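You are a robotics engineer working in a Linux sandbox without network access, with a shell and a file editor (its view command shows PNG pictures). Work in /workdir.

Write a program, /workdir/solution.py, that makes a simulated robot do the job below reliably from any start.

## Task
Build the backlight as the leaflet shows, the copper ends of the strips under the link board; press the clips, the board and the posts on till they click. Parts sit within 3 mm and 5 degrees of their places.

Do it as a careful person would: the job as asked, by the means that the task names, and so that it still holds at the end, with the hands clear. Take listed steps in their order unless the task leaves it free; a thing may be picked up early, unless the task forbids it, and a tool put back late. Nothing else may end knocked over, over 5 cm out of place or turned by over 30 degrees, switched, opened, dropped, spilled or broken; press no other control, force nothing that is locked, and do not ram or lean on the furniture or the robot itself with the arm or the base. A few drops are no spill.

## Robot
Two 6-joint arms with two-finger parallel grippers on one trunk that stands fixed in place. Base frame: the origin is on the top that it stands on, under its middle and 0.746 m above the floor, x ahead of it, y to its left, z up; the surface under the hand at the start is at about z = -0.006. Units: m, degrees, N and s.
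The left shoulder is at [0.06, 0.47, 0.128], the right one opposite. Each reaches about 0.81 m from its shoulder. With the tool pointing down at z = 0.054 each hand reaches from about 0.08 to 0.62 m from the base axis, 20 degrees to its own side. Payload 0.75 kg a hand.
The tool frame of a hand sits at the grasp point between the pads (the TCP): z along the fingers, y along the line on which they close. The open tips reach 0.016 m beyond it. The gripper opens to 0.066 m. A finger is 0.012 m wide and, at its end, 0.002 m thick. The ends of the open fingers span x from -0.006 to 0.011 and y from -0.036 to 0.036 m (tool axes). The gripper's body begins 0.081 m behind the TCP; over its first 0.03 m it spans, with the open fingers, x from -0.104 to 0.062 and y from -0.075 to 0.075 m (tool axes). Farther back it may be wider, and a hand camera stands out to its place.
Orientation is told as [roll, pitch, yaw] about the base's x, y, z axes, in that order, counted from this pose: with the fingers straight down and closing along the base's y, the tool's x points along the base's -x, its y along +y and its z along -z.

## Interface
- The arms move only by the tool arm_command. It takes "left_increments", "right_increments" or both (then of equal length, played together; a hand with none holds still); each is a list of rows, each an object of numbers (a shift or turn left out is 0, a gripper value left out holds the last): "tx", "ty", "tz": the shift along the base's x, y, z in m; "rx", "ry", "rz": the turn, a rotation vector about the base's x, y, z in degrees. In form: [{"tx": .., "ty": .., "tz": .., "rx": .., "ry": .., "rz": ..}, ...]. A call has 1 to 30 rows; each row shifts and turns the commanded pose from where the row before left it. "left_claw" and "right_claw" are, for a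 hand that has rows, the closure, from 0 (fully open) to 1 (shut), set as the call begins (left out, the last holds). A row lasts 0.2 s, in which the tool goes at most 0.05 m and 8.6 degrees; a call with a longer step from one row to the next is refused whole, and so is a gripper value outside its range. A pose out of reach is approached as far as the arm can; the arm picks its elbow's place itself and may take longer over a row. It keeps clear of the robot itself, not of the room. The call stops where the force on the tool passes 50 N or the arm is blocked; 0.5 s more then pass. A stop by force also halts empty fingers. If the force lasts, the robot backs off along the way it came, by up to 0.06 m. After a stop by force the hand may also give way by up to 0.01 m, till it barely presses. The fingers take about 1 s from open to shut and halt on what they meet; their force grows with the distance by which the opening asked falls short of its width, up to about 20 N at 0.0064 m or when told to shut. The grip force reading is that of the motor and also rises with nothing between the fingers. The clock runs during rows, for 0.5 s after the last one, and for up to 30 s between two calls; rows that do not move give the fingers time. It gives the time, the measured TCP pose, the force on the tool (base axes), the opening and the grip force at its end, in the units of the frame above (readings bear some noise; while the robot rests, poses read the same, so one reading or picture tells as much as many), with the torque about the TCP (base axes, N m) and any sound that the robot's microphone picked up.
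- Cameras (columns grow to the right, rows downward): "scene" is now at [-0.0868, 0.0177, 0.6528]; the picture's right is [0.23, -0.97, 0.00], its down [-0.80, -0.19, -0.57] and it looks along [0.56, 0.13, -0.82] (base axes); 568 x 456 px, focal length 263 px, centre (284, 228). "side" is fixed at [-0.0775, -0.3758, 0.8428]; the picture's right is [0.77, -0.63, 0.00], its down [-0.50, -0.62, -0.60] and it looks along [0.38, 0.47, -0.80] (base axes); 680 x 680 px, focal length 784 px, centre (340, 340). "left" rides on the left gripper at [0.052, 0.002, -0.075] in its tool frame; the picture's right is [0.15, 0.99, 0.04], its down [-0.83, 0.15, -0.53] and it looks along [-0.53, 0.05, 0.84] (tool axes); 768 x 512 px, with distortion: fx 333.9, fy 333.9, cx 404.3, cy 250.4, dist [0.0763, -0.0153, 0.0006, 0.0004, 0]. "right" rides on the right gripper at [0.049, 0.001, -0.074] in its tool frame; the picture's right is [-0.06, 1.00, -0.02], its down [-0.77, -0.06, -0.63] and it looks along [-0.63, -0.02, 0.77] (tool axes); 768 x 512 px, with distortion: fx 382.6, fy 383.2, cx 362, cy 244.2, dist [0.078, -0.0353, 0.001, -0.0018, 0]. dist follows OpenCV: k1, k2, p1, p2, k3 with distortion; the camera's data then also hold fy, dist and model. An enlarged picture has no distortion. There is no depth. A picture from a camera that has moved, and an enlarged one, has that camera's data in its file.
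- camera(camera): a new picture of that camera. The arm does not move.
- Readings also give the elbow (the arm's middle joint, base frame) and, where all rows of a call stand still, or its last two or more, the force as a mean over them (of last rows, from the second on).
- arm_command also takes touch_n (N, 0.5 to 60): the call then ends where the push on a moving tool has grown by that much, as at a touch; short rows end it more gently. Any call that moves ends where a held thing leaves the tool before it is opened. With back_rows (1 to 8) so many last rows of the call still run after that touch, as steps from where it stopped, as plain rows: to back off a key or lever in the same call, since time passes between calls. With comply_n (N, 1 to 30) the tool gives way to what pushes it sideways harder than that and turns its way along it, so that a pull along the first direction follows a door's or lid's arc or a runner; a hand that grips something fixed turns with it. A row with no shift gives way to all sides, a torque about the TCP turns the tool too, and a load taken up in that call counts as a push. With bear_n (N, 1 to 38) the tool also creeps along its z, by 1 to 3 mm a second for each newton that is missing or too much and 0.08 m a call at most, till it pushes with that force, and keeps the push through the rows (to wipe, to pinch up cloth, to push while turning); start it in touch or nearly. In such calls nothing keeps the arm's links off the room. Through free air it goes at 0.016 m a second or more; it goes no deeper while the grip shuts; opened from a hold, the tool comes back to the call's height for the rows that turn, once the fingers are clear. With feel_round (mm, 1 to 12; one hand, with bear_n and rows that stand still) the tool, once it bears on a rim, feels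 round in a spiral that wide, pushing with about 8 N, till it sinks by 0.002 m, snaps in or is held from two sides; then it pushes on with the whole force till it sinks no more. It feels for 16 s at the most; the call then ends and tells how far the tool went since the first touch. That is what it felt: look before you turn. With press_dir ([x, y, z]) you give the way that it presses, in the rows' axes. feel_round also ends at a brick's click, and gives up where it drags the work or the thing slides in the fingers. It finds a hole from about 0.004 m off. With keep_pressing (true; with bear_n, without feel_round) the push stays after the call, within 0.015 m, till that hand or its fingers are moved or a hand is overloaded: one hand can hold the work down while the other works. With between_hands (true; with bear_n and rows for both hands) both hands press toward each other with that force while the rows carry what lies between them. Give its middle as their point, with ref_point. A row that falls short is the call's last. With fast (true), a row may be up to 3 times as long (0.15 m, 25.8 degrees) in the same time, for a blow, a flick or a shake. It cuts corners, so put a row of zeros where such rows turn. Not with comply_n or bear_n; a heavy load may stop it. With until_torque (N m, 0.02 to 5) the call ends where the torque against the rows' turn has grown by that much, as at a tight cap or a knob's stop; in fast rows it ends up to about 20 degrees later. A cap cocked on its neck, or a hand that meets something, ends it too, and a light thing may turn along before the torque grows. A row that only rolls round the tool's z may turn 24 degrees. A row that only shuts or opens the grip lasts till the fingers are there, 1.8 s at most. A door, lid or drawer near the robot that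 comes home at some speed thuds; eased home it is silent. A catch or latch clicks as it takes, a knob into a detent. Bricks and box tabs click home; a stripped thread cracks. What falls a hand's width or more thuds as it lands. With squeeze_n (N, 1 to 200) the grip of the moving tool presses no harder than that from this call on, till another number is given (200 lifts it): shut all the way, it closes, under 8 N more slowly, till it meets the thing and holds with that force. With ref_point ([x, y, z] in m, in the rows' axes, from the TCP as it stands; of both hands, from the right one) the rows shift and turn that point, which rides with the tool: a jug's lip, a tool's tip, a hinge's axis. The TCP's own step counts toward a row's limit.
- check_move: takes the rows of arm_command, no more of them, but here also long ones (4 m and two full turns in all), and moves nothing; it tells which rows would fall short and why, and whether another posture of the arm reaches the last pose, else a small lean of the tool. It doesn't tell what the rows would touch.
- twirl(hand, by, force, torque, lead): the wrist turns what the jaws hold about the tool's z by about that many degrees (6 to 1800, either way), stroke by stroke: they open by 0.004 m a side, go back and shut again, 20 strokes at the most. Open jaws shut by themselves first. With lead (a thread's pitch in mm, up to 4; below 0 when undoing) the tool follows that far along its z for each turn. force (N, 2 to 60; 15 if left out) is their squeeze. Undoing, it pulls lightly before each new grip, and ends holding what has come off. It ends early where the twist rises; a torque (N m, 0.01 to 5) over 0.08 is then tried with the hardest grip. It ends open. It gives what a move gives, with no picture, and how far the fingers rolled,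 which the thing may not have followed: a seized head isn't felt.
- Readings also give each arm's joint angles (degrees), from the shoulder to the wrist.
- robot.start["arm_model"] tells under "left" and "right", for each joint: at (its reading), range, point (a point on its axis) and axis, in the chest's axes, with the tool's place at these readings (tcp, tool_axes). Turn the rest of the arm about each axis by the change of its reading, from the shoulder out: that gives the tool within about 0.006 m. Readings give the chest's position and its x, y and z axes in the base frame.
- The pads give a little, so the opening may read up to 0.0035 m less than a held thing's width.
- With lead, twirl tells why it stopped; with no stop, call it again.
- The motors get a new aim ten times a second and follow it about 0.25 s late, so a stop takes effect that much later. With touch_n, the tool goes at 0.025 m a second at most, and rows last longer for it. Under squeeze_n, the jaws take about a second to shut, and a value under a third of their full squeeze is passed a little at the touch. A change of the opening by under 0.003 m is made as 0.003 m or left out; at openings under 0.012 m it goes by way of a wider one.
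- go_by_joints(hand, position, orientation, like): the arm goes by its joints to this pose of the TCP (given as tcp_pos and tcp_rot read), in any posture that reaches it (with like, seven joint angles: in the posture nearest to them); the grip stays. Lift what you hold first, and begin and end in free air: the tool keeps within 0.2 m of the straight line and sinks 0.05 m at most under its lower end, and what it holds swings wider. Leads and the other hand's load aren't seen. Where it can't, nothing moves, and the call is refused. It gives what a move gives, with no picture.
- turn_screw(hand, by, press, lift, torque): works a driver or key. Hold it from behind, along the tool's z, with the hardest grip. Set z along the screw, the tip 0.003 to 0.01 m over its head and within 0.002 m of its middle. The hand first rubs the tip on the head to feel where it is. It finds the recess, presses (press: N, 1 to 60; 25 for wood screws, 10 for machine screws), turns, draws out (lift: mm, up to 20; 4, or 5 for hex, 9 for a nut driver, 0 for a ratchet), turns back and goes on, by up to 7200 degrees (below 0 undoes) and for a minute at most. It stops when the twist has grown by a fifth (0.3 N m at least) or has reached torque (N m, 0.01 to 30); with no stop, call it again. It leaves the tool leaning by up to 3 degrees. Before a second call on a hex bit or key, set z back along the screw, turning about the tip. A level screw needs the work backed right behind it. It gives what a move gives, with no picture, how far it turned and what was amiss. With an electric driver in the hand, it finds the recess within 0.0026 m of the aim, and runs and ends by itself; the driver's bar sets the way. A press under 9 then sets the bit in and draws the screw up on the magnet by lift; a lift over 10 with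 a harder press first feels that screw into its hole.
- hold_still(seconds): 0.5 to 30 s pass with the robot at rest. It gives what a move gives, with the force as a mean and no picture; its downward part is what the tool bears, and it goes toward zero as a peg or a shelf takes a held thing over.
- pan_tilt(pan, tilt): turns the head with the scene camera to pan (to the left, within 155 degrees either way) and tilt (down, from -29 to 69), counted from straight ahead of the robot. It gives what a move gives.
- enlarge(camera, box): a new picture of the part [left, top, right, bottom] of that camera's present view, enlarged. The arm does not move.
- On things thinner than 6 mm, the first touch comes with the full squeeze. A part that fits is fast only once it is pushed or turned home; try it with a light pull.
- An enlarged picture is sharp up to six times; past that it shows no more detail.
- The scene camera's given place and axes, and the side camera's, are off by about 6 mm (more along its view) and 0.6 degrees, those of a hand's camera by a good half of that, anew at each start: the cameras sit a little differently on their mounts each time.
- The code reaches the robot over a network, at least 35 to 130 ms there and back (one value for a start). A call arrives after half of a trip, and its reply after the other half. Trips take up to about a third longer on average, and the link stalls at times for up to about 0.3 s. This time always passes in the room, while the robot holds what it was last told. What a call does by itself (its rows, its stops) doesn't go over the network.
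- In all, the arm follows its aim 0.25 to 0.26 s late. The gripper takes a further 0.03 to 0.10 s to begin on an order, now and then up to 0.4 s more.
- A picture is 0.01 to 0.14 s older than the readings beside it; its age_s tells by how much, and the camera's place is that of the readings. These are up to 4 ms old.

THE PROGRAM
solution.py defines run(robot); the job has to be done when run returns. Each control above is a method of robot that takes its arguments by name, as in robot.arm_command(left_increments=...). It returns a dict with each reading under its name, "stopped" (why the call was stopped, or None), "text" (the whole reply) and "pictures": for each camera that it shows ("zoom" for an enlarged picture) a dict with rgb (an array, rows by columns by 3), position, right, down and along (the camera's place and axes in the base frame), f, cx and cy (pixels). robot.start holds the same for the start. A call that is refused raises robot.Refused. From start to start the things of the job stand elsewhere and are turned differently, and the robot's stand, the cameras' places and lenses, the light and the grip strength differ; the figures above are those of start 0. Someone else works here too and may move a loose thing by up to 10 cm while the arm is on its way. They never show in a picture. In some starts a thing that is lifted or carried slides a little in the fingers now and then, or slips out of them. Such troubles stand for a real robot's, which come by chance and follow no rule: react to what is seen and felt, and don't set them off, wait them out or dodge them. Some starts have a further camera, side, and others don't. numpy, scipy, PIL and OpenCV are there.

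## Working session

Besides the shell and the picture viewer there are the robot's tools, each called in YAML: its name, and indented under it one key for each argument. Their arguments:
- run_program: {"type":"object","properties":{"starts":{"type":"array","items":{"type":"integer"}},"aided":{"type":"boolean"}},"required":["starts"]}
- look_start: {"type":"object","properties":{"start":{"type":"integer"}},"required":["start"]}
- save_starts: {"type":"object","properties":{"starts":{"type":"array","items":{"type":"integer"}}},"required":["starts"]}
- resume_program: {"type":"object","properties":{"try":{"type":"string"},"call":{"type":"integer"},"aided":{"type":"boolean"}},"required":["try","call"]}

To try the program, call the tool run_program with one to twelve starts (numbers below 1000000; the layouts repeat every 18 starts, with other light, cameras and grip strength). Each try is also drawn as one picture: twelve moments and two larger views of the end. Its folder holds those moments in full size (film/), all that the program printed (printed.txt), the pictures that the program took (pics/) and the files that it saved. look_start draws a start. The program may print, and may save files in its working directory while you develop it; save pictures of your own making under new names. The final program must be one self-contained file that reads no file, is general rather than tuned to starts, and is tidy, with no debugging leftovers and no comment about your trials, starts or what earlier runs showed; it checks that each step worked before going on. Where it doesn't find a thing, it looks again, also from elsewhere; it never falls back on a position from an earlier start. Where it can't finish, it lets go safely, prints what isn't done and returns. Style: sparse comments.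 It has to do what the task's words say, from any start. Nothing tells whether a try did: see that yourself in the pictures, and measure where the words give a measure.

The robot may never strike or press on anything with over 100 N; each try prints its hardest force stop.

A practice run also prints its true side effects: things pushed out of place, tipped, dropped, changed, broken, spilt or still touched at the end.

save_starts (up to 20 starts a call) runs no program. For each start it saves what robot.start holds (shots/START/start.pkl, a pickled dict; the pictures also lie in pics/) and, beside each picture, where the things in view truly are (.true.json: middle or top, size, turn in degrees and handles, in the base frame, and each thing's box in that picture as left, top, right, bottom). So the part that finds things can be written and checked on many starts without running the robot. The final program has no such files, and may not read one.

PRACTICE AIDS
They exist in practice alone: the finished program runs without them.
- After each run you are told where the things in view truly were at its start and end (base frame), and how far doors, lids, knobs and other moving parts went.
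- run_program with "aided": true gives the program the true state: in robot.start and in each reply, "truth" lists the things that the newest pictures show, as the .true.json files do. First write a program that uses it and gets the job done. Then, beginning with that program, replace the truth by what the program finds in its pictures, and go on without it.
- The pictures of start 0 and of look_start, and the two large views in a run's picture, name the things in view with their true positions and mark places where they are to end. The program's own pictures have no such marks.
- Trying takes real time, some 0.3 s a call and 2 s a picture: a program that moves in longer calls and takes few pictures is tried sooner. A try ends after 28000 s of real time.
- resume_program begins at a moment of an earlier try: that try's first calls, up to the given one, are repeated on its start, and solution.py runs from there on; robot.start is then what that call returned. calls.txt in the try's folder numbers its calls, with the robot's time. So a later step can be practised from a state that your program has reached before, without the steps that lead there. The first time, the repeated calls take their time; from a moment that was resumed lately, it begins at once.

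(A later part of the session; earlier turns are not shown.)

```bash
cd /workdir && cat src/d_*.py src/e_*.py
```

```text
from c_parts import *
# ---------------------------------------------------------------- arms

DEAD_BAND = vec(0.3, 0.65, 0.5, 0.08, 0.08, 0.2) * DEG
STIFFNESS = vec(100, 250, 250, 50, 100, 30)
DETOUR = vec(0, 0.55, 0, 0, 0, 0) * DEG
FULL_OPENING = 66 * MM
TOUCH_FORCE = 6.5
ROW_KEYS = ("tx", "ty", "tz", "rx", "ry", "rz")
LIKELY_ERRORS = np.r_[vec(0.7, 0.5, 0.5, 2, 1, 2.5) * DEG, vec(8, 8, 8) * MM, freedom(1, 1, 1, 0.3, 0.3, 0.3)]


class Arm:
    """Moves one hand in spite of joint friction. Poses are true ones; only `q` holds readings."""

    def __init__(self, robot, name):
        self.robot, self.name = robot, name
        self.kin = Kinematics(robot.start["arm_model"][name], np.array(robot.start["chest position"]))
        self.home = pose((0.27, 1.1 * self.kin.shoulder[1], 0.2), attitude(0))
        self.errors, self.sightings = np.zeros(15), []
        self.lead = np.zeros(6)
        self.clicks = 0
        self.load = self.held = None
        self.note(robot.start)
        self.lens = View(robot.start["pictures"][name])
        self.mount = self.camera = inv(self.tool) @ self.lens.T

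    def note(self, reply):
        R = Rotation.from_euler("xyz", reply[self.name + "_tcp_rot"], degrees=True).as_matrix()
        self.q = self.kin.inverse(pose(reply[self.name + "_tcp_pos"], R @ DOWNWARD))
        self.force = np.array(reply[self.name + "_ft_force"])
        self.width = reply[self.name + "_gripper_width"]

    def pose_at(self, q, errors=None):
        """The errors are those of the joints' zeros, of the arm's place and of the fingers on the wrist."""
        e = self.errors if errors is None else errors
        return pose(e[6:9]) @ self.kin.forward(q + e[:6]) @ nudged(np.eye(4), e[9:])

    def angles(self, T):
        e = self.errors
        return self.kin.inverse(pose(-e[6:9]) @ T @ inv(nudged(np.eye(4), e[9:]))) - e[:6]

    @property
    def tool(self):
        return self.pose_at(self.q)

    @property
    def touches(self):
        return self.force[2] > TOUCH_FORCE

    def learn(self, T):
        """Takes note that the tool has been seen to be at T."""
        self.sightings.append((self.q, T))
        scatter = freedom(0.5, 0.5, 0.5, 0.2, 0.2, 0.1)

        def misfit(e):
            return np.concatenate([offset(seen, self.pose_at(q, e)) / scatter for q, seen in self.sightings]
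                                  + [e / LIKELY_ERRORS])

        self.errors = least_squares(misfit, self.errors, x_scale=LIKELY_ERRORS, loss="soft_l1", f_scale=2.5).x

    def follow(self, angles, **options):
        aims = [self.kin.forward(q) for q in angles]
        steps = [offset(b, a) for a, b in zip(aims, aims[1:])]
        rows = [dict(zip(ROW_KEYS, map(float, np.r_[s[:3], s[3:] / DEG]))) for s in steps]
        for i in range(0, len(rows), 30):
            reply = self.robot.arm_command(**{self.name + "_increments": rows[i:i + 30]}, **options)
            self.note(reply)
            self.clicks += sum(str(reply.get("heard")).count(sound) for sound in ("snap", "click"))
            if reply["stopped"]:
                self.lead = np.zeros(6)
                raise Setback(reply["stopped"])

    def path(self, q0, goal):
        """Joint angles along a straight line, as a function of the share of the way."""
        q1 = self.angles(goal)
        p0, p1 = self.kin.forward(q0)[:3, 3], self.kin.forward(q1)[:3, 3]
        return lambda t: self.kin.inverse(pose(p0 + t * (p1 - p0), self.kin.forward(q0 + t * (q1 - q0))))

    def travel(self, *goals, speed=0.035):
        """Straight, eased moves. `lead` is how far each joint's command runs ahead of the joint."""
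        aims, q = [self.q + self.lead], self.q
        for goal in goals:
            along = self.path(q, goal)
            coarse = [self.kin.forward(along(t)) for t in np.linspace(0, 1, 9)]
            way = 8 * np.abs([offset(b, a) for a, b in zip(coarse, coarse[1:])]).max(0)
            pace = np.r_[0.5, np.ones(int(max(norm(way[:3]) / speed, norm(way[3:]) / (7 * DEG)))), 0.5, 0.2]
            for t in np.cumsum(pace) / pace.sum():
                step, q = along(t) - q, along(t)
                self.lead = np.clip(self.lead + 8 * step, -DEAD_BAND, DEAD_BAND)
                aims.append(q + self.lead)
        self.follow(aims + aims[-1:])

    def descend(self, goal):
        """Across first, then down."""
        over = raised(goal, max(0, -self.way_to(goal)[2]))
        self.travel(over, goal, speed=15 * MM)

    def jacobian(self):
        here = self.tool
        return np.array([offset(self.pose_at(self.q + 1e-5 * d), here) / 1e-5 for d in np.eye(6)]).T

    def bear(self, force):
        """Leads the joints on so far that a resting tool pushes down with about this force."""
        torque = -force * self.jacobian()[2]
        lead = torque / STIFFNESS + DEAD_BAND * np.sign(torque) * vec(0, 1, 1, 0, 0, 0)
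        aim = self.q + lead
        self.follow(list(np.linspace(self.q + self.lead, aim, 4)) + [aim])
        self.lead = aim - self.q

    def push(self, most):
        """Bears down harder and harder, till something clicks or gives way."""
        self.bear(3)
        start = self.tool
        for force in range(8, most, 5):
            if self.clicks or self.force[2] > 43 or norm(self.way_to(start)[:3]) > 2.5 * MM:
                break
            self.bear(force)
        self.bear(0)

    def creep(self, step, joints, axes, free=True):
        """Makes a small step with the given joints. The shoulder's detour keeps it from being ignored."""
        q0, J = self.q, self.jacobian()
        change = np.zeros(6)
        change[joints] = np.linalg.solve(J[np.ix_(axes, joints)], step[axes])
        lead = np.where(np.abs(change) > 0.03 * DEG, np.sign(change) * DEAD_BAND, 0.5 * self.lead)
        aim = q0 + change + lead
        self.follow([q0 + self.lead, aim - np.copysign(DETOUR, lead), aim, aim, aim])
        went = self.q - q0
        lead += change - went
        slid = (free and not self.touches) & ((np.abs(went) > 0.12 * DEG) | (np.abs(lead) > DEAD_BAND))
        self.lead = np.where(slid, 0.5 * (lead + np.sign(np.where(change, change, lead)) * DEAD_BAND), lead)

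    def sink(self, goal):
        """A step down that something may block. The shoulder's arc crosses the upright through the goal early on."""
        step, arc = self.way_to(goal), self.jacobian()[:3, 1]
        step[2] = max(step[2], -5 * MM)
        step[:2] += arc[:2] / arc[2] * min(step[2] + 2 * MM, 0)
        self.creep(step, [1, 3, 4, 5], [0, 1, 2, 5], free=False)

    def land(self, goal):
        """Sinks till it is there or blocked, and gives the height that is left."""
        height = -self.way_to(goal)[2]
        for _ in range(6):
            self.sink(raised(goal, -1.5 * MM))
            height, before = -self.way_to(goal)[2], height
            if height < 1.5 * MM or self.touches or before - height < 1 * MM:
                break
        return height

    def stir(self, radius):
        """Circles once with the wrist, while the arm goes on pushing as it does."""
        aim, J = self.q + self.lead, self.jacobian()[np.ix_([0, 1, 5], [3, 4, 5])]
        circle = [aim + np.r_[0, 0, 0, np.linalg.solve(J, radius * vec(np.cos(a), np.sin(a), 0))] - DETOUR * (i % 2)
                  for i, a in enumerate(np.linspace(0, 2 * np.pi, 18))]
        self.follow([aim] + circle + [aim, aim])
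        self.lead = aim - self.q

    def way_to(self, goal):
        return offset(goal @ pose(PINCH), self.tool @ pose(PINCH))

    def settle(self, goal, across=1.0 * MM, height=1.2 * MM, yaw=1.5 * DEG, tilt=2 * DEG, tries=8):
        """Closes the last millimetres, with as few of the big, sticky joints as will do. A touch ends it."""
        for _ in range(tries):
            e = self.way_to(goal)
            if self.touches and e[2] < 0:
                break
            if norm(e[3:5]) > tilt or norm(e[:2]) > 4 * MM:
                self.creep(e, [0, 1, 2, 3, 4, 5], [0, 1, 2, 3, 4, 5])
            elif abs(e[2]) > height:
                self.creep(e, [1, 3, 4, 5], [0, 1, 2, 5])
            elif norm(e[:2]) > across or abs(e[5]) > yaw:
                self.creep(0.75 * e, [3, 4, 5], [0, 1, 5])
            else:
                break

    def grip(self, width):
        self.follow([self.q] * 2, **{self.name + "_claw": float(np.clip(1 - width / FULL_OPENING, 0, 1))})

    def look(self, points=None):
        """A picture from this hand, enlarged round the points if any, with the fingers blanked out."""
        box = np.r_[0, 0, self.lens.size]
        if points is not None:
            self.lens.T = self.tool @ self.camera
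            uv = self.lens.project(points)
            low = np.clip(uv.min(0), 0, self.lens.size - 100)
            box = np.r_[low, np.clip(uv.max(0), low + 100, self.lens.size)]
        view = View(self.robot.enlarge(camera=self.name, box=[int(b) for b in box])["pictures"]["zoom"])
        self.q = self.kin.inverse(view.T @ inv(self.mount))
        view.T = self.tool @ self.camera
        view.hide(self.tool, gripper(self.width), round(0.5 * MM * view.resolution(self.tool[:3, 3])))
        return view

    def find_own_fingers(self):
        """Corrects the camera's place on the hand; the open fingers must stand against something light."""
        view = self.look(apply(self.tool, block((-25, 25), (-55, 55), [5])))
        view.T = self.mount
        view.hidden = view.mask(np.eye(4), fingers(self.width, 24, 60), 2)
        T, share = fit_outline(view, np.eye(4), [Look(fingers(self.width, 0, 25), "dark", 0.15)],
                               freedom(3, 3, 3, 0.3, 0.3, 0.3), (50, 40, 30, 20, 12, 8, 5, 3, 3))
        if share < 0.6:
            raise Setback(f"the {self.name} camera does not show its fingers clearly")
        self.camera = inv(T) @ self.mount
from d_arm import *
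# ---------------------------------------------------------------- the bench, as the head camera sees it

TABLE = -6 * MM


class Part:
    def __init__(self, kind, T, score=1.0):
        self.kind, self.T, self.score = kind, T, score
        self.fumbles = 0

    @property
    def middle(self):
        return apply(self.T, self.kind.handle)


def brightest_line(view, image, point, span, slides):
    """Direction and origin of the brightest level line through a point."""
    yaws = np.arange(0, 360, 1.0) * DEG
    ways = np.c_[np.cos(yaws), np.sin(yaws), 0 * yaws]
    steps = slides[:, None] + np.linspace(*span, 40)
    glow = sample(image, view.project(point + ways[:, None, None] * steps[..., None])).mean(2)
    i, j = np.unravel_index(np.argmax(glow + np.roll(glow, 1, 0) + np.roll(glow, -1, 0)), glow.shape)
    return yaws[i], point + slides[j] * ways[i]


def find_leaflet(view):
    """Points on the leaning leaflet, found by the long edge at its foot."""
    x, slant, y = np.meshgrid(np.arange(0.38, 0.66, 0.003), np.arange(-0.4, 0.4, 0.015), np.arange(-0.5, 0.5, 0.008))
    lines = np.stack([x + slant * y, y, 0 * y + TABLE], -1).reshape(-1, y.shape[2], 3)
    step = np.roll(view.white, 2, 0) - np.roll(view.white, -2, 0)
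    run = np.cumsum(sample((np.clip(step / 0.2, 0, 1) - 0.45) * (view.hidden == 0), view.project(lines)) - 0.1, 1)
    gain = run - np.minimum.accumulate(run, 1)
    i, end = np.unravel_index(np.argmax(gain), gain.shape)
    if gain[i, end] < 6:
        return []
    right, left = lines[i, np.argmin(run[i, :end])], lines[i, end]
    rise = 0.28 * UP + 0.09 * unit(np.cross(left - right, UP))
    return [(np.linspace(left, right, 24) + np.linspace(0 * rise, rise, 20)[:, None]).reshape(-1, 3)]


class Bench:
    def __init__(self, robot, arms):
        self.robot, self.arms = robot, arms
        self.lift = np.zeros(3)
        self.pan = Pan(1.0, pose((0.3, 0.07, TABLE + 7 * MM)))
        self.trays, self.leaflet, self.loose, self.misses = [], [], [], []
        self.furniture = self.wide = None
        mast = [lathe([(55, 0), (55, 25), (55, 50), (35, 75), (35, 100)] + [(28, z) for z in range(120, 320, 20)], sides=16)]
        for x, y, _ in (arm.kin.shoulder / MM for arm in arms):
            mast += [lattice(block((x - 200, x + 108), (y - 106, y + 106), [20]), 14),
                     lathe([(80, z) for z in range(20, 220, 25)], x, y)]
        self.stands = [solid + TABLE * UP for solid in mast]

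    def aim(self):
        self.robot.pan_tilt(pan=0, tilt=58)
        self.wide = View(self.robot.camera(camera="scene")["pictures"]["scene"])

    def view(self, centre, half):
        uv = self.wide.project(centre + block((-1, 1), (-1, 1), [0]) / MM * vec(*half, 0))
        box = np.r_[np.maximum(uv.min(0), 0), np.minimum(uv.max(0), self.wide.size)]
        view = View(self.robot.enlarge(camera="scene", box=[int(b) for b in box])["pictures"]["zoom"])
        view.T = pose(view.T[:3, 3] + self.lift, view.T)
        view.hide(np.eye(4), self.stands + self.leaflet, 4)
        return view

    def in_pan(self, point, margin=0.0):
        return np.all(np.abs(apply(inv(self.pan.T), point)[:2]) < self.pan.shell.max(0)[:2] + margin)

    def level(self, point, kind=None):
        """Height of what a loose thing rests on there."""
        if self.in_pan(point):
            return self.pan.T[2, 3]
        if any(cv2.pointPolygonTest(tray, (point[0] / MM, point[1] / MM), False) > 0 for tray in self.trays):
            return TABLE + (13 if kind and kind.name == "strip" else 4) * MM * self.pan.scale
        return TABLE

    def find_pan(self, measure=False):
        """Finds the pan by its pins. Unless its size is to be measured, that gives the camera's height."""
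        for shift in ((0, 0), (0, -0.15), (0, 0.15), (0.1, 0), (-0.1, 0)):
            view = self.view(self.pan.T[:3, 3] + vec(*shift, 0), (0.21, 0.21))
            T = self.pan.locate(view, np.pi if measure else 60 * DEG, freedom(20, 20, 40, 0.3, 0.3, 4))
            if T is not None:
                break
        else:
            raise Setback("the pan is not to be seen")
        camera, floor = view.T[:3, 3], TABLE + self.pan.floor
        if measure:
            self.pan = Pan(self.pan.scale * (camera[2] - floor) / (camera[2] - T[2, 3]), T)
            T = pose(view.on_level(view.project(T[:3, 3]), floor), T)
        self.lift[2] += floor - T[2, 3]
        self.pan.move(T, floor)

    def patches(self, view, mask, close, clean):
        """Outlines, on the table, of the big patches in a mask."""
        detail = view.resolution(self.pan.T[:3, 3]) * MM
        mask = opened(-opened(-1.0 * (mask & (view.hidden == 0)), close * detail), clean * detail)
        contours = cv2.findContours(mask.astype(np.uint8), cv2.RETR_EXTERNAL, cv2.CHAIN_APPROX_NONE)[0]
        return [view.on_level(contour[:, 0], TABLE + 4 * MM) for contour in contours]

    def find_furniture(self):
        """The trays, the leaning leaflet and whatever else lies about."""
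        self.leaflet = []
        view = self.view(vec(0.33, 0.05, 0), (0.3, 0.58))
        view.hide(self.pan.T, [self.pan.shell], 2)
        x, y, _ = np.moveaxis(view.on_level(np.dstack(np.indices(view.hidden.shape)[::-1]), TABLE), -1, 0)
        view.hidden[(x < 0.03) | (x > 0.67) | (np.abs(y) > 0.75)] = 255
        rims = [cv2.minAreaRect(np.float32(patch[:, :2] / MM)) for patch in self.patches(view, opened(view.blue, 2) > 0.2, 34, 10)]
        self.trays = [cv2.boxPoints(rim) for rim in rims if min(rim[1]) > 90]
        points = self.stands + [fence(tray * MM, TABLE + 9 * MM) for tray in self.trays]
        view.hide(np.eye(4), points, 5)
        self.leaflet = find_leaflet(view)
        view.hide(np.eye(4), self.leaflet, 5)
        for patch in self.patches(view, (view.white + view.black < -0.25) | (view.black > -np.log(80)), 10, 30):
            points += [patch[::4] + height * UP for height in (0.02, 0.04)]
        self.furniture = np.vstack(points + self.leaflet)

    def obstacles(self, *but):
        """Points on everything that a hand could meet."""
        pan = self.pan
        inside = [fence(pan.shell[[1, 3, 7, 5]], pan.shell[1, 2])]
        inside += [seat.before + 4 * MM * UP for seat in pan.seats if seat not in but]
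        inside += [apply(seat.T, seat.kind.corners) for seat in pan.seats if seat.filled]
        return np.vstack([self.furniture, apply(pan.T, np.vstack(inside))]
                         + [apply(part.T, part.kind.corners) for part in self.loose if part not in but])

    def evidence(self, view, kind, detail):
        if kind.name == "strip":
            return opened(view.copper > 0.2, 2 * MM * detail)
        if kind.name == "board":
            return np.float32(view.green > 0.12)
        gx, gy, _ = cv2.split(view.slopes(kind.looks[0], 0.5 * MM * detail))
        xx, xy, yy, colour = (cv2.GaussianBlur(image, (0, 0), 5 * MM * detail)
                              for image in (gx * gx, gx * gy, gy * gy, kind.colour(view)))
        return 3 * (xx + yy - np.hypot(xx - yy, 2 * xy)) * np.minimum(colour, 0.4)

    def guesses(self, view, kind, pixel):
        point = view.on_level(pixel, TABLE + 10 * MM)
        scale, yaws = self.pan.scale, np.arange(0, 360, 15) * DEG
        if kind.name == "strip":
            point = view.on_level(pixel, TABLE + 14 * MM)
            yaw, point = brightest_line(view, view.white, point, vec(-110, 135) * MM * scale, vec(137) * MM * scale)
            yaws = yaw + np.arange(-2, 2.1, 0.5) * DEG
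        elif kind.name == "board":
            green = cv2.blur(view.green, (5, 5))
            yaw, point = brightest_line(view, green, point, vec(-78, 78) * MM * scale, np.arange(0, 80, 3) * MM)
            yaws = yaw + (90 + np.arange(-4.5, 5, 1.5)) * DEG
        return [kind.resting(R, point, self.level(point, kind)) for R in kind.attitudes(yaws)]

    def find_parts(self, view, kind):
        detail = view.resolution(view.on_level(view.size / 2, TABLE))
        evidence = self.evidence(view, kind, detail)
        for _ in range(16 if kind.round else 8):
            glow = cv2.GaussianBlur(evidence * (view.hidden == 0), (0, 0), 4 * MM * detail)
            _, peak, _, pixel = cv2.minMaxLoc(glow)
            if peak < 0.1:
                break
            score, T = search(view, kind.silhouette, self.guesses(view, kind, vec(*pixel)), 13 * MM)[0]
            cv2.circle(evidence, pixel, int(10 * MM * detail), 0, -1)
            if kind.is_at(view, T, score):
                view.hide(T, kind.solids, -1 if kind.round else 2)
                evidence[view.mask(T, kind.solids, 3) > 0] = 0
                yield Part(kind, T, score)

    def blank_out(self, view, parts):
        """Hides what is fitted or held, and these parts."""
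        known = [(self.pan.T @ seat.T, seat.kind) for seat in self.pan.seats if seat.filled]
        known += [(arm.tool @ arm.held, arm.load.kind) for arm in self.arms if arm.load]
        for T, kind in known + [(part.T, part.kind) for part in parts]:
            view.hide(T, kind.solids, round(1.5 * MM * view.resolution(T[:3, 3])))

    def doubt(self, part):
        """How often a hand has reached for something there in vain."""
        return sum(norm(apply(tool, PINCH) - part.middle) < 12 * MM for tool in self.misses)

    def survey(self):
        """Looks for everything anew; the hands must be at home."""
        self.find_pan()
        self.find_furniture()
        strip, clip, board, post = self.pan.kinds
        kinds = [kind for kind in (strip, board, clip, post) if self.pan.open_seats(kind)]
        seen = []
        for y in (-0.235, 0.07, 0.4):
            view = self.view(vec(0.32, y, 0), (0.25, 0.235))
            self.blank_out(view, [])
            seen += [part for kind in kinds for part in self.find_parts(view, kind)]
        self.loose = [arm.load for arm in self.arms if arm.load]
        for part in sorted(seen, key=lambda p: p.kind.round - p.score + 0.2 * (self.doubt(p) + self.in_pan(p.middle))):
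            taken = any(norm(apply(other.T, other.kind.corners) - part.middle, axis=1).min() < 8.5 * MM
                        or norm(other.middle - part.middle) < 10 * MM for other in self.loose)
            wanted = len(self.of_kind(part.kind)) < len(self.pan.open_seats(part.kind))
            if wanted and not taken and self.doubt(part) < 3:
                self.loose.append(part)

    def of_kind(self, kind):
        return [part for part in self.loose if part.kind is kind]
```

```bash
cd /workdir && cat src/f_*.py; cat exp/log.py exp/e8.py
```

```text
from e_bench import *
# ---------------------------------------------------------------- planning

BODY = [block((-104, 62), (-75, 75), (-111, -81)), block((-70, 62), (-55, 55), (-240, -111))]
JAW_ROOM = 9 * MM
YAWS = np.arange(0, 360, 15) * DEG

REGRIP_COST = 6

Step = namedtuple("Step", "action arm tool T seat", defaults=[None])


def box_gap(points, solid):
    return norm(np.maximum(np.maximum(solid.min(0) - points, points - solid.max(0)), 0), axis=1).min(initial=1.0)


def body_gap(T, obstacles):
    points = apply(inv(T), obstacles)
    return min(min(box_gap(points, box), apply(T, box)[:, 2].min() - TABLE) for box in BODY)


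def finger_gap(T, opening, obstacles):
    x, y, z = apply(inv(T), obstacles).T / MM
    h = np.clip(16 - z, 0, 100)
    beyond = [x - 8 - 0.2 * h, -2 - 0.36 * h - x, np.abs(y) - opening / MM / 2 - 1.6 - 0.45 * h, z - 16]
    return np.max(beyond, 0).min(initial=1000) * MM


def strain(arm, T):
    """How awkward a pose is for the joints; infinite if it is out of their range."""
    q = arm.angles(T) / DEG
    room = vec(q[2] - 28, 140 - q[2], 76 - q[1], 115 - abs(q[3]), q[4] - 20, 121 - q[4], 166 - abs(q[5]))
    return np.inf if room.min() < 0 else np.maximum(15 - room, 0).sum() / 5


def hand_on(kind, T, R):
    return pose(apply(T, kind.handle) - R @ PINCH, R)


def backed(T, distance):
    return pose(T[:3, 3] - distance * T[:3, 2], T)


def pitch_in_hand(held):
    """The hand's pitch at which a part held like this is upright."""
    return np.arctan2(held[0, 2], -held[2, 2])


class Planner:
    """Finds a part's way onto a seat; it may be set down in between, to stand it up or for the other hand."""

    def __init__(self, bench, part):
        self.bench, self.part, self.kind = bench, part, part.kind
        self.seats = bench.pan.open_seats(part.kind)
        self.obstacles = bench.obstacles(part, *self.seats)
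        self.ground_plan = cKDTree(self.obstacles[:, :2])
        shared = self.places(bench.arms, 10)
        self.spots = {arm: shared + self.places([arm], 3) for arm in bench.arms}

    def places(self, arms, count):
        """Free spots that these arms can reach, the roomiest and handiest first."""
        spots = lattice(block((90, 500), (-450, 450), [0]), 15)
        room = self.ground_plan.query(spots[:, :2])[0] / MM
        reach = np.max([norm((spots - arm.kin.shoulder)[:, :2], axis=1) for arm in arms], 0) / MM
        cost = np.maximum(60 - room, 0) + np.maximum(reach - 510, 0) + 0.1 * np.abs(reach - 380)
        chosen = []
        for i in np.argsort(cost):
            free = len(chosen) < count and room[i] > 20 and reach[i] < 620 and not self.bench.in_pan(spots[i])
            if free and all(norm(spots[i] - spot) > 28 * MM for _, spot in chosen):
                chosen.append((cost[i] / 10, spots[i]))
        return chosen

    def cost(self, arm, tool):
        cost = strain(arm, tool)
        if cost == np.inf:
            return cost
        cost = max(cost, strain(arm, backed(tool, 30 * MM)))
        near = self.obstacles[np.abs(self.obstacles - backed(tool, 0.1)[:3, 3]).max(1) < 0.17]
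        body = body_gap(tool, near) / MM
        jaws = finger_gap(tool, self.kind.width + JAW_ROOM, near) / MM
        return np.inf if body < 6 else cost + max(20 - body, 0) / 4 + max(5 - jaws, 0) + 2 * max(-jaws, 0)

    def takes(self, T):
        pitches = (0, 15, -15) if posture(T) == UPRIGHT else (0, 22, -22, 32, -32, 42, -42)
        if not self.kind.round:
            yaws = heading(T[:, 1]) + vec(-90, 90) * DEG
        else:
            yaws = heading(T[:, 2]) + YAWS[::12] if posture(T) == LYING else YAWS
        for yaw, pitch in itertools.product(yaws, pitches[:1] if self.kind.name == "strip" else pitches):
            tool = hand_on(self.kind, T, attitude(yaw, pitch * DEG))
            tried = sum(norm(offset(tool, miss) / freedom(15, 15, 15, 8, 8, 40)) < 1 for miss in self.bench.misses)
            for arm in self.bench.arms:
                yield self.cost(arm, tool) + 4 * tried, Step("take", arm, tool, T)

    def fits(self, arm, held):
        slant = abs(pitch_in_hand(held))
        spins = YAWS if self.kind.round else YAWS[::24 if self.kind.name == "strip" else 12]
        for seat, spin in itertools.product(self.seats, spins if slant < 25 * DEG else ()):
            T = self.bench.pan.T @ seat.T @ pose(R=turn(0, 0, spin))
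            tool = T @ inv(held)
            outward = tool[:3, 0] @ (tool - self.bench.pan.T)[:3, 3]
            yield self.cost(arm, tool) + 10 * slant + 1 + 8 * outward + 2 * seat.failures, Step("fit", arm, tool, T, seat)

    def presses(self):
        """A leaning hand presses with the lower edge of its fingertips."""
        crown = apply(self.part.T, self.kind.crown[1] * UP)
        for arm, yaw, pitch in itertools.product(self.bench.arms, YAWS, (0, 15, -15, 25, -25)):
            R = attitude(yaw, pitch * DEG)
            tool = pose(crown - R @ vec(3 - 5 * np.sign(pitch), 0, 16) * MM, R)
            way = norm(offset(tool, arm.tool) / freedom(100, 100, 100, 90, 90, 90))
            yield self.cost(arm, tool) + abs(pitch) / 3 + way, Step("press", arm, tool, self.part.T)

    def puts(self, arm, held):
        """A part rights itself from a small lean, so the hand need not tip it all the way."""
        for rest, short in itertools.product((0, 90, -90), (0, 10, 20)):
            pitch = wrap(pitch_in_hand(held) + rest * DEG) / DEG
            if not 20 * (short > 0) <= abs(pitch) - short <= 52:
                continue
            for yaw, (price, spot) in itertools.product(YAWS[::1 + self.kind.round], self.spots[arm]):
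                landing, T = (self.kind.resting(attitude(yaw, angle * DEG) @ held[:3, :3], spot,
                                                self.bench.level(spot, self.kind))
                              for angle in (pitch - np.sign(pitch) * short, pitch))
                cost = REGRIP_COST + price + short / 5 + self.cost(arm, landing @ inv(held))
                if cost < np.inf and self.ground_plan.query(apply(T, self.kind.corners)[:, :2])[0].min() > 10 * MM:
                    yield cost, Step("put", arm, landing @ inv(held), T)

    def outlook(self, step):
        """What tells the state after a step from other states, and how many regrips it needs at least."""
        if step.action == "take":
            held = inv(step.tool) @ step.T
            pitch = round(pitch_in_hand(held) / DEG)
            return (step.arm.name, pitch, self.kind.name == "strip" and held[1, 1] > 0), (abs(pitch) + 25) // 50
        shape = step.T[:3, 2:] if self.kind.round else step.T[:3]
        return tuple(np.round(shape.ravel(), 2)), posture(step.T)

    def first_step(self):
        """The first step of the cheapest way, and that way's cost."""
        holding = [Step("take", arm, arm.tool, arm.tool @ arm.held) for arm in self.bench.arms if arm.load is self.part]
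        queue, order, known = [(0, 0, 0, holding or [Step("put", None, None, self.part.T)])], itertools.count(1), set()
        while queue and len(known) < 250:
            _, _, spent, steps = heapq.heappop(queue)
            last = steps[-1]
            if last.action == "fit":
                return spent, steps[1]
            if self.outlook(last)[0] in known:
                continue
            known.add(self.outlook(last)[0])
            if last.action == "put":
                options = self.takes(last.T)
            elif steps is holding and self.part.fumbles > 1:
                known.clear()
                options = self.puts(last.arm, last.arm.held)
            else:
                held = inv(last.tool) @ last.T
                options = itertools.chain(self.fits(last.arm, held), self.puts(last.arm, held))
            for cost, step in options:
                if cost < np.inf:
                    total = spent + cost + REGRIP_COST * self.outlook(step)[1]
                    heapq.heappush(queue, (total, next(order), spent + cost, steps + [step]))
        return np.inf, None
import pickle,time,traceback,os,sys
np.set_printoptions(linewidth=200,formatter={'float':lambda x:'%.1f'%x})
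_LOG=open('log.txt','w',buffering=1)
class S: arm=None;t=0;n=0;job=None;view=None;stack=[];truth=None
def P(*a): print('%4d %3d'%(S.t,S.n),*a,file=_LOG)
def fmt(e): return '%s%s'%(e[:3]/MM,e[3:]/DEG)
def say(tag,arm,put): P('  ',tag,fmt(offset(arm.tool,put)),'F',arm.force,'w%.1f'%(arm.width/MM))
_REC=open('rec.pkl','wb')
def rec(**k): pickle.dump(dict(k,n=S.n,t=S.t,where=list(S.stack)),_REC);_REC.flush()
class Spy:
    def __init__(s,r): s.r=r;s.start=r.start;s.Refused=r.Refused
    def __getattr__(s,name):
        def f(**k):
            r=getattr(s.r,name)(**k);S.n+=1;S.t=r.get('t',S.t)
            if r.get('truth'): rec(what='truth',truth=r['truth'])
            extra=[l for l in r['text'].split('\n') if not l.startswith(('t:','left_','right_','chest','head pan','left joints','right joints'))]
            if name=='arm_command':
                if extra: P('   TEXT',extra)
                rec(what='cmd',k=k,r={a:b for a,b in r.items() if a not in('text','pictures','truth')})
            return r
        return f
def wrap_fn(owner,name,after=None,before=None):
    f=owner[name] if isinstance(owner,dict) else getattr(owner,name)
    def g(*a,**k):
        if before: before(*a,**k)
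        S.stack.append(name)
        try: r=f(*a,**k)
        finally: S.stack.pop()
        if after: after(r,*a,**k)
        return r
    if isinstance(owner,dict): owner[name]=g
    else: setattr(owner,name,g)
def _kind(looks): return next((k.name for k in S.job.pan.kinds if k.looks[0].solids is looks[0].solids),'x')
def _search(r,view,looks,poses,radius):
    if 'survey' not in S.stack and 'hunt' not in S.stack: P('   search',_kind(looks),'%.2f'%r[0][0],fmt(offset(r[0][1],poses[len(poses)//2])))
def _fit(r,view,T,looks,fr,re,expected=None):
    if 'measure_hold' in S.stack: return S.sh.append(r[1])
    E=T if expected is None else expected;e=offset(r[0],E);A=S.arm or S.job.arms[0];R=turn(-np.pi/2,0,0) if 'measure_hold' in S.stack else A.tool[:3,:3].T
    P('   outline',S.stack[-1],_kind(looks),'%.2f'%r[1],fmt(np.r_[R@e[:3],R@e[3:]]))
    rec(what='outline',kind=_kind(looks),cam=view.T,T=r[0],T0=E,scale=S.job.pan.scale,tool=A.tool,w=A.width,pan=S.job.pan.T,share=r[1])
def _marks(r,view,T,*a): P('   marks',r[1].sum(),fmt(offset(r[0],T)))
def _look(v,arm,*a): S.arm=arm;rec(what='look',arm=arm.name,cam=v.T,tool=arm.tool,w=arm.width,pan=S.job.pan.T,scale=S.job.pan.scale,held=arm.held,kind=arm.load and arm.load.kind.name,filled=[s.filled for s in S.job.pan.seats])
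def _view(v,b,*a): rec(what='scene',cam=v.T,pan=b.pan.T,scale=b.pan.scale,filled=[s.filled for s in b.pan.seats],lift=b.lift.copy())
def _settle(r,arm,goal,**k): P('   settled',S.n-S.n0,fmt(offset(arm.tool,goal)))
wrap_fn(globals(),'search',_search);wrap_fn(globals(),'fit_outline',_fit);wrap_fn(globals(),'fit_marks',_marks)
wrap_fn(Arm,'look',_look);wrap_fn(Bench,'view',_view);wrap_fn(Arm,'settle',_settle,lambda *a,**k:setattr(S,'n0',S.n))
wrap_fn(Arm,'bear',lambda r,a,f:rec(what='bear',q=a.q,lead=a.lead,F=a.force,J=a.jacobian()))
wrap_fn(Arm,'creep');wrap_fn(Arm,'travel')
wrap_fn(Arm,'learn',lambda r,a,T:P('   learn',a.name,a.errors[:6]/DEG,a.errors[6:12]/MM,'res',fmt(offset(T,a.tool))))
wrap_fn(Bench,'survey',lambda r,b,*a,**k:P('SURVEY scale %.3f'%b.pan.scale,b.pan.T[:2,3]/MM,*['%s%d(%d,%d)%d'%(p.kind.name[0],posture(p.T),*p.middle[:2]/MM,p.score*100) for p in b.loose]))
wrap_fn(Job,'choose',lambda r,j,k:P('STEP',k.name,posture(r[0].T),r[1].action,r[1].arm.name,r[1].tool[:2,3]/MM,'pitch %d'%(np.arcsin(r[1].tool[2,0])/DEG),'q',r[1].arm.angles(r[1].tool)//DEG,'seat %d'%j.pan.seats.index(r[1].seat) if r[1].seat else ''))
wrap_fn(Job,'take',lambda r,j,p,s:P('  took w%+.1f'%((s.arm.width-p.kind.width)/MM),s.arm.load is not None))
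wrap_fn(Job,'fit',lambda r,j,p,s:P('FITTED',p.kind.name,s.seat.filled,s.seat.home))
wrap_fn(Job,'secure',lambda r,j,s:P('FITTED secure'),lambda j,s:P('STEP',s.kind.name,0,'secure - pitch 0'))
wrap_fn(Job,'is_seated',lambda r,*a:P('  seated',r))
wrap_fn(Pan,'is_bare',lambda r,*a:P('   bare',r))
wrap_fn(Job,'vantage',lambda r,j,a,s,T,sp:sp and P('   vantage',(inv(T)@r)[:3,3]/MM,'strain %.1f'%strain(a,r)))
wrap_fn(Job,'measure_hold',lambda r,j,a,v:(P('   hold',fmt(offset(a.held@pose(a.load.kind.handle),S.h@pose(a.load.kind.handle))),'%.2f %.2f'%(S.sh[0],max(S.sh[1:]))),rec(what='outline',kind=a.load.kind.name,cam=v.T,T=a.tool@a.held,T0=a.tool@S.h,scale=j.pan.scale)),lambda j,a,v:(setattr(S,'h',a.held),setattr(S,'sh',[])))
wrap_fn(Job,'engage',lambda r,j,a,T,*k:say('engaged %s'%r,a,T))
wrap_fn(Arm,'land',None,lambda a,T:setattr(S,'seat',T))
for _n in('sink','stir','bear'): wrap_fn(Arm,_n,lambda r,a,x,_n=_n:'add' in S.stack and say(_n+(' %d'%x if _n=='bear' else ''),a,S.seat))
for _n in [n for n,v in vars(Job).items() if callable(v) and v.__name__!='g' and n not in('__init__','persist','build')]: wrap_fn(Job,_n)
_init=Setback.__init__
def _sb(self,*a): _init(self,*a);P('SETBACK',*a,S.stack)
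Setback.__init__=_sb
_ji=Job.__init__
def _j(self,robot): S.job=self;_ji(self,Spy(robot))
Job.__init__=_j
_run=run
def run(robot):
    try: _run(robot)
    except Exception: P(traceback.format_exc());print('CRASH')
    print(''.join('x' if s.home else 'o' if s.filled else '.' for s in S.job.pan.seats),' '*2500)
```

```bash
cd /workdir && cat src/g_*.py
```

```text
from f_plan import *
# ---------------------------------------------------------------- the job

CRUISE = TABLE + 50 * MM
HOVER = 36 * MM
PATIENCE = 8


def reaches(view, T, *millimetres):
    return [int(max(3, m * MM * view.resolution(T[:3, 3]))) for m in millimetres]


class Job:
    def __init__(self, robot):
        self.arms = [Arm(robot, "left"), Arm(robot, "right")]
        self.bench = Bench(robot, self.arms)
        self.current = None
        self.last_seen = self.pan.T[:3, 3]

    @property
    def pan(self):
        return self.bench.pan

    def go_home(self, arm):
        if norm(offset(arm.tool, arm.home)[:3]) > 30 * MM:
            self.fly(arm, arm.home)

    def fly(self, arm, goal):
        """Up, across and down, as low as is safe and round the tall things."""
        if goal is not arm.home:
            self.go_home(self.arms[arm is self.arms[0]])
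        boxes = BODY + [np.vstack(fingers(arm.width, 0))] + ([apply(arm.held, arm.load.kind.corners)] if arm.load else [])
        obstacles = self.bench.obstacles(arm.load)
        tall = obstacles[obstacles[:, 2] > CRUISE - 8 * MM]

        def stages(*stops):
            return [arm.pose_at(along(t)) for along in (arm.path(arm.angles(a), b) for a, b in zip(stops, stops[1:]))
                    for t in np.linspace(0, 1, 16)]

        def lifted(T, poses):
            return raised(T, max(0, CRUISE - T[2, 3] - min((np.vstack(boxes) @ P[2, :3]).min() for P in poses)))

        def room(route):
            return min(box_gap(apply(inv(T), tall), box) for T in stages(*route) for box in boxes)

        sweep = stages(arm.tool, goal)
        first, last = lifted(arm.tool, sweep), lifted(goal, sweep)
        routes = [[first, last]]
        side = np.sign(arm.kin.shoulder[1])
        for x, y in itertools.product((0.3, 0.25, 0.35), (0.15, 0.25)):
            via = vec(x, side * y, min(first[2, 3], last[2, 3]))
            routes.append([first, pose(via, first), pose(via, last), last])
        enough = min(20 * MM, room([first, first]) - 2 * MM, room([last, last]) - 2 * MM)
        route = next((route for route in routes if room(route) >= enough), None) or max(routes, key=room)
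        stops = [arm.tool] + route + [goal]
        arm.travel(*[b for a, b in zip(stops, stops[1:]) if norm(offset(a, b)) > 1e-6])

    def take_stock(self):
        for arm in self.arms:
            self.go_home(arm)
        self.bench.survey()
        self.current = None

    def persist(self, step, *arguments):
        """Repeats a step, after a fresh look at the bench, till it works."""
        for attempt in range(PATIENCE):
            try:
                if attempt:
                    self.take_stock()
                return step(*arguments)
            except Setback as setback:
                reason = setback
            for arm in self.arms:
                if arm.load and arm.width < arm.load.kind.width - 8 * MM:
                    arm.load, self.last_seen = None, arm.tool[:3, 3]
        raise reason

    # ------------------------------------------------------------ calibration

    def sight(self, arm, tolerance):
        """Where the tool truly is, going by the pan."""
        T = self.pan.locate(arm.look(), 12 * DEG, freedom(20, 20, 20, 4, 4, 4))
        tool = None if T is None else self.pan.T @ inv(T) @ arm.tool
        if tool is None or norm(offset(tool, arm.tool)[:3]) > tolerance:
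            raise Setback("the pan is not where it was")
        return tool

    def overlook(self, arm, spot, yaw, pitch, height):
        """A pose from which the hand's camera has a spot in view, or None."""
        R = attitude(heading(spot - arm.kin.shoulder) + yaw * DEG, pitch * DEG)
        T = pose(spot + height * UP - 0.7 * height * (R @ arm.camera[:3, 2]) * vec(1, 1, 0), R)
        back = unit((arm.kin.shoulder + vec(0.12, 0, 0) - spot) * vec(1, 1, 0))
        poses = (pose(T[:3, 3] + distance * back, R) for distance in np.arange(0, 0.3, 0.01))
        return next((T for T in poses if strain(arm, T) < 3 and body_gap(T, self.bench.furniture) > 35 * MM), None)

    def begin(self):
        for arm in self.arms:
            arm.travel(arm.home)
        self.bench.aim()
        self.bench.find_pan(measure=True)
        self.bench.find_furniture()

    def first_sight(self, arm):
        self.fly(arm, self.overlook(arm, self.pan.T[:3, 3], 0, 0, 0.13))
        arm.find_own_fingers()
        arm.errors, arm.sightings = 0 * arm.errors, []
        arm.learn(self.sight(arm, 50 * MM))

    def measure_size(self, arm):
        """With the fingertips on the pan's floor, the camera's height and so the pan's size are known."""
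        self.first_sight(arm)
        poses = [self.pan.T @ pose((0, 0, 16 * MM), attitude(yaw)) @ pose((-PINCH[0], 0, 0)) for yaw in (0, np.pi)]
        touch = min(poses, key=lambda T: strain(arm, T) + abs(arm.angles(T)[5]))
        self.fly(arm, raised(touch, 35 * MM))
        arm.learn(self.sight(arm, 6 * MM))
        arm.travel(raised(touch, 12 * MM), speed=10 * MM)
        arm.settle(raised(touch, 12 * MM), across=2 * MM, height=3 * MM)
        arm.travel(raised(touch, -5 * MM), speed=5 * MM)
        arm.bear(4)
        tool = self.sight(arm, 6 * MM)
        tips, camera = apply(tool, np.vstack(fingers(arm.width, 0)))[:, 2].min(), (tool @ arm.camera)[2, 3]
        ratio = (camera - tips) / (camera - self.pan.T[2, 3])
        if abs(ratio - 1) > 0.05:
            raise Setback("the fingers did not reach the pan's floor")
        self.bench.pan = Pan(self.pan.scale * ratio, self.pan.T)
        self.go_home(arm)
        self.bench.find_pan()

    def calibrate(self, arm):
        """Learns the arm's errors from views of the pan, which must stay put meanwhile."""
        before = self.pan.T
        self.first_sight(arm)
        for stance in ((0, 0, 0.07), (70, 30, 0.12), (70, -25, 0.12), (-70, 0, 0.13), (-70, 30, 0.12)):
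            T = self.overlook(arm, before[:3, 3], *stance)
            if T is not None:
                self.fly(arm, T)
                with contextlib.suppress(Setback):
                    arm.learn(self.sight(arm, 12 * MM))
        self.go_home(arm)
        self.bench.find_pan()
        if len(arm.sightings) < 2 or norm(offset(self.pan.T, before)[:2]) > 2.5 * MM:
            raise Setback("the pan has moved")

    # ------------------------------------------------------------ taking and setting down

    def hunt(self, kind):
        """Goes over the bench with the hands' cameras till a part of this kind shows."""
        bench = self.bench
        spots = lattice(block((170, 410), (-420, 540), [0]), 160)
        for spot in [self.last_seen * vec(1, 1, 0)] + sorted(spots, key=lambda spot: norm(spot - self.last_seen)):
            arm = self.arms[int(spot[1] < 0)]
            T = self.overlook(arm, spot, 0, 20, 0.11)
            if T is None:
                continue
            self.fly(arm, T)
            arm.grip(FULL_OPENING)
            view = arm.look()
            bench.blank_out(view, [part for part in bench.loose if part.kind is not kind])
            found = [part for part in bench.find_parts(view, kind) if bench.doubt(part) < 4]
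            if found:
                bench.loose.append(max(found, key=lambda part: part.score))
                return
        raise Setback(f"no loose {kind.name} is to be found")

    def inspect(self, arm, part):
        """Finds a part exactly, from just above it."""
        kind = part.kind
        view = arm.look(part.middle + block((-40, 40), (-40, 40), [0]) if kind.round else None)
        spins = np.arange(-3, 3.1, 1) if not kind.round else (-7, 0, 7) if posture(part.T) == LYING else (0,)
        score, T = search(view, kind.silhouette, [kind.spun(part.T, a * DEG) for a in spins], 14 * MM)[0]
        if kind.round and score < 0.65:
            level = self.bench.level(part.middle)
            score, T = search(view, kind.silhouette, [kind.resting(R, part.middle, level) for R in kind.attitudes(YAWS)], 20 * MM)[0]
        if not kind.is_at(view, T, score):
            raise Setback(f"the {kind.name} is not where it was seen")
        tilt = 0.3 if kind.round and posture(T) == UPRIGHT else 2
        part.T, _ = fit_outline(view, T, kind.silhouette, freedom(3, 3, 1, tilt, tilt, 5), reaches(view, T, 2.5, 1.5, 1, 0.6, 0.6))

    def take(self, part, step):
        arm, kind = step.arm, part.kind
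        self.bench.misses.append(step.tool)
        arm.grip(kind.width + (JAW_ROOM if kind.round else 30 * MM))
        self.fly(arm, backed(step.tool, HOVER))
        self.inspect(arm, part)
        if part.T[:3, 2] @ step.T[:3, 2] < np.cos(25 * DEG):
            return
        axis = 2 if kind.round else 1
        spin = heading(part.T[:, axis]) - heading(step.T[:, axis]) if norm(step.T[:2, axis]) > 0.7 else 0
        tool = hand_on(kind, part.T, turn(0, 0, spin) @ step.tool[:3, :3])
        if not kind.round:
            arm.grip(kind.width + JAW_ROOM)
        arm.travel(backed(tool, HOVER), backed(tool, 13 * MM), speed=10 * MM)
        arm.settle(backed(tool, 13 * MM), across=1.5 * MM, height=3 * MM, tilt=1.5 * DEG)
        arm.settle(tool, across=1.2 * MM, height=1 * MM, yaw=1 * DEG, tilt=3 * DEG, tries=5)
        if norm(arm.way_to(tool)[:3]) > 3.5 * MM:
            arm.travel(backed(arm.tool, 25 * MM), speed=10 * MM)
            raise Setback(f"the fingers cannot get at the {kind.name}")
        held = inv(tool) @ part.T
        held = nudged(held, offset(inv(arm.tool) @ part.T, held) * vec(1, 0, 1, 0, 1, 0))
        arm.grip(0)
        if not -5 * MM < arm.width - kind.width < 1 * MM:
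            self.let_go(arm)
            raise Setback(f"the fingers did not get the {kind.name}")
        arm.load, arm.held, part.fumbles = part, held, 0
        self.bench.misses.pop()

    def let_go(self, arm):
        arm.grip(arm.width + JAW_ROOM + 2 * MM)
        arm.load, self.last_seen = None, arm.tool[:3, 3]
        arm.travel(raised(backed(arm.tool, 15 * MM), 15 * MM), speed=10 * MM)

    def put(self, part, step):
        arm = step.arm
        self.fly(arm, raised(step.tool, 10 * MM))
        arm.settle(raised(step.tool, 5 * MM), across=3 * MM, height=3 * MM, yaw=3 * DEG)
        arm.land(raised(step.tool, -0.7 * MM))
        self.let_go(arm)
        part.T = step.T

    # ------------------------------------------------------------ fitting

    def measure_hold(self, arm, view):
        """Finds how the part sits in the hand, and blanks it out. It slides and turns in the pads' plane."""
        kind, camera = arm.load.kind, view.T
        pads = pose(R=turn(np.pi / 2, 0, 0))
        view.T, expected = pads @ arm.camera, pads @ arm.held
        spins = np.arange(-7, 8) * (1 if kind.name == "strip" else 7) * DEG
        roll = 0.5 if kind.round else 2

        def refined(start, *slack):
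            return fit_outline(view, start, kind.looks, freedom(*slack), reaches(view, start, 1.5, 1, 0.7, 0.5), expected)

        T, share = refined(expected, 0.5, 0.3, 0.3, roll, roll, 1.5)
        slips = search(view, kind.looks, [kind.spun(expected, spin) for spin in spins], 6 * MM)[:6]
        other, other_share = max((refined(start, 2, 0.7, 0.3, roll, roll, 20) for _, start in slips), key=lambda fit: fit[1])
        if other_share > share + 0.1:
            T, share = other, other_share
        view.hide(T, kind.solids, 3)
        view.T = camera
        if share > 0.4:
            arm.held = inv(pads) @ T

    def vantage(self, arm, seat, T, span):
        """A pose beside T, by up to `span` mm more than the least, that shows the seat's pins and other marks."""
        lens, pan = arm.lens, self.pan
        lens.T = arm.camera
        held = [apply(arm.held, solid) for solid in arm.load.kind.solids] if arm.load else []
        lens.hidden = lens.mask(np.eye(4), gripper(arm.width) + held, 7)
        pins = np.vstack([guide.before for guide in pan.guides(seat)])

        def merit(P):
            own, marks = (lens.shows(lens.project(apply(inv(P) @ pan.T, points)), 25).sum() for points in (pins, pan.marks))
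            return (2 * own + min(marks, 2 + span / 12) - 30 * norm(offset(P, T)) - 0.2 * min(strain(arm, P), 50)
                    + min(body_gap(P, self.bench.furniture) / MM - 15, 0))

        shifts = lattice(block((-11 - span, -11 + span), (-span, span), [0]), max(span / 3, 1))
        return max((pose(T[:3, 3] + turn(0, 0, heading(T[:, 0])) @ shift, T) for shift in shifts), key=merit)

    def approach(self, arm, seat, T):
        """Looks at a seat from above. Gives the view and the pan's pose as this hand has it."""
        self.fly(arm, self.vantage(arm, seat, T, 48))
        view = arm.look()
        if arm.load:
            self.measure_hold(arm, view)
        pan = self.pan.confirm(view, self.pan.T, freedom(4, 4, 2, 0.4, 0.4, 1), 3)
        self.pan.move(pan, self.pan.T[2, 3])
        return view, pan

    def aim(self, arm, seat, pan, place):
        """Looks at the part and the pins from close by, and corrects the pan's pose."""
        kind = seat.kind
        hover = self.vantage(arm, seat, raised(pan @ place @ inv(arm.held), kind.stroke + 8 * MM), 0 if kind.round else 15)
        arm.descend(hover)
        arm.settle(hover, across=2 * MM, height=2 * MM, tilt=1 * DEG)
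        view = arm.look((pan @ place)[:3, 3] + block((-30, 30), (-30, 30), (0, 30)) if kind.round else None)
        self.measure_hold(arm, view)
        if norm(offset(pan @ place @ inv(arm.held), hover)[3:]) > 9 * DEG:
            raise Setback(f"the {kind.name} has turned in the fingers")
        if not kind.round:
            pan = self.pan.confirm(view, pan, freedom(2, 2, 0.7, 0.2, 0.2, 0.3), 1)
        if seat.pins:
            pan, share = fit_outline(view, pan, [self.pan.pins(seat)], freedom(3, 3, 0.3, 0.01, 0.01, 0.01),
                                     reaches(view, pan @ place, 3, 2, 1, 0.6, 0.6))
            if share < 0.4:
                raise Setback("a pin is not where it was")
        return pan

    def engage(self, arm, seated, kind):
        """Lowers the part over its pins, circling ever wider while it rests on them. Tells whether it went on."""
        over = raised(seated, kind.stroke + 2 * MM)
        arm.settle(raised(over, 3 * MM), across=2 * MM, height=2.5 * MM, tilt=1.5 * DEG)
        arm.settle(over, across=0.6 * MM, yaw=(2 if kind.round else 0.2) * DEG)
        for radius in (1 * MM, 2 * MM):
            if arm.land(seated) < 2.5 * MM:
                return True
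            arm.stir(radius)
        return arm.land(seated) < 3.8 * MM

    def is_seated(self, view, seat, pan):
        kind, T = seat.kind, pan @ seat.T
        if any(self.pan.is_bare(view, pan, guide) == (guide is seat) for guide in self.pan.guides(seat)):
            return False
        _, found = search(view, kind.looks, [T], 3 * MM)[0]
        found, share = fit_outline(view, found, kind.looks, freedom(2, 2, 0.5, 0.5, 0.5, 1), reaches(view, T, 1.5, 1, 0.6), T)
        return share > 0.4 and norm(apply(found, kind.corners) - apply(T, kind.corners), axis=1).max() < 3 * MM

    def fit(self, part, step):
        arm, kind, seat, place = step.arm, part.kind, step.seat, inv(self.pan.T) @ step.T
        view, pan = self.approach(arm, seat, raised(step.tool, CRUISE - step.T[2, 3]))
        if norm(offset(step.T @ inv(arm.held), step.tool)[3:]) > 7 * DEG:
            return
        seat.failures += 1
        if seat.pins and not self.pan.is_bare(view, pan, seat):
            seat.filled = self.is_seated(view, seat, pan)
            raise Setback(f"something covers the pins for a {kind.name}")
        arm.clicks = 0
        for _ in range(2):
            pan = self.aim(arm, seat, pan, place)
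            if self.engage(arm, pan @ place @ inv(arm.held), kind):
                break
            arm.travel(raised(arm.tool, 9 * MM), speed=10 * MM)
        else:
            part.fumbles += 1
            raise Setback(f"the {kind.name} does not go onto its pins")
        arm.push(24 if seat.pins else 0)
        seat.filled, seat.home = True, arm.clicks > 0
        self.bench.loose.remove(part)
        self.let_go(arm)

    def secure(self, seat):
        """Makes sure that a part sits on its pins, and presses it with the fingertips if it has yet to click."""
        kind = seat.kind
        cost, step = min(Planner(self.bench, Part(kind, self.pan.T @ seat.T)).presses(), key=lambda option: option[0])
        if cost == np.inf:
            raise Setback(f"no hand can press the {kind.name}")
        arm, place = step.arm, inv(self.pan.T) @ step.tool
        arm.grip(kind.width + 30 * MM)
        view, pan = self.approach(arm, seat, raised(step.tool, CRUISE + 18 * MM - step.tool[2, 3]))
        seat.filled = self.is_seated(view, seat, pan)
        if not seat.filled:
            raise Setback(f"the {kind.name} does not sit on its pins")
        arm.clicks = 0
        if seat.pins:
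            arm.grip(kind.crown[0] + JAW_ROOM)
            arm.descend(raised(pan @ place, 9 * MM))
            arm.settle(raised(pan @ place, 4.5 * MM), across=0.7 * MM, yaw=4 * DEG, tilt=1.5 * DEG)
            arm.grip(kind.crown[0])
            if arm.land(pan @ place) < 4 * MM:
                arm.push(45)
        seat.home = arm.clicks > 0 or not seat.pins
        if seat.pins:
            self.let_go(arm)
        if not seat.home:
            raise Setback(f"the {kind.name} does not click")

    def choose(self, kind):
        """The part to go on with, and its next step."""
        def urgent(part):
            return part is self.current or self.bench.in_pan(part.middle)

        if not self.bench.of_kind(kind):
            self.hunt(kind)
        parts = [arm.load for arm in self.arms if arm.load] or self.bench.of_kind(kind)
        best = np.inf, None, None
        for part in sorted(parts, key=lambda part: not urgent(part)):
            cost, step = Planner(self.bench, part).first_step()
            if cost < best[0]:
                best = cost, part, step
            if cost < (np.inf if urgent(part) else 12 + REGRIP_COST * posture(part.T)):
                break
        if best[0] == np.inf:
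            raise Setback(f"no hand can bring a {kind.name} to its seat")
        return best[1:]

    def add(self, kind):
        """Brings one more part of this kind home."""
        wanting = self.pan.wanting(kind)
        for _ in range(14):
            waiting = [seat for seat in wanting if seat.filled]
            if waiting and not any(arm.load for arm in self.arms):
                self.secure(waiting[0])
            else:
                self.current, step = self.choose(kind)
                getattr(self, step.action)(self.current, step)
            if self.pan.wanting(kind) != wanting:
                return
        raise Setback(f"a {kind.name} will not stand up")

    def build(self):
        self.begin()
        self.persist(self.measure_size, self.arms[0])
        for arm in self.arms:
            self.persist(self.calibrate, arm)
        self.persist(self.take_stock)
        for kind in self.pan.kinds:
            while self.pan.wanting(kind):
                self.persist(self.add, kind)

    def withdraw(self, arm):
        """Sets down what the hand holds and takes it clear."""
        if arm.load:
            _, step = min(Planner(self.bench, arm.load).puts(arm, arm.held), key=lambda option: option[0], default=(0, None))
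            if step is None:
                raise Setback(f"there is no room to set the {arm.load.kind.name} down")
            self.put(arm.load, step)
        self.go_home(arm)


def run(robot):
    job = Job(robot)
    try:
        job.build()
    except (Setback, robot.Refused) as trouble:
        missing = [f"{len(job.pan.wanting(kind))} x {kind.name}" for kind in job.pan.kinds if job.pan.wanting(kind)]
        print(f"Not fitted: {', '.join(missing)}, because {trouble}.")
    for arm in job.arms:
        try:
            job.persist(job.withdraw, arm)
        except (Setback, robot.Refused) as trouble:
            print(f"The {arm.name} hand is not clear, because {trouble}.")
```

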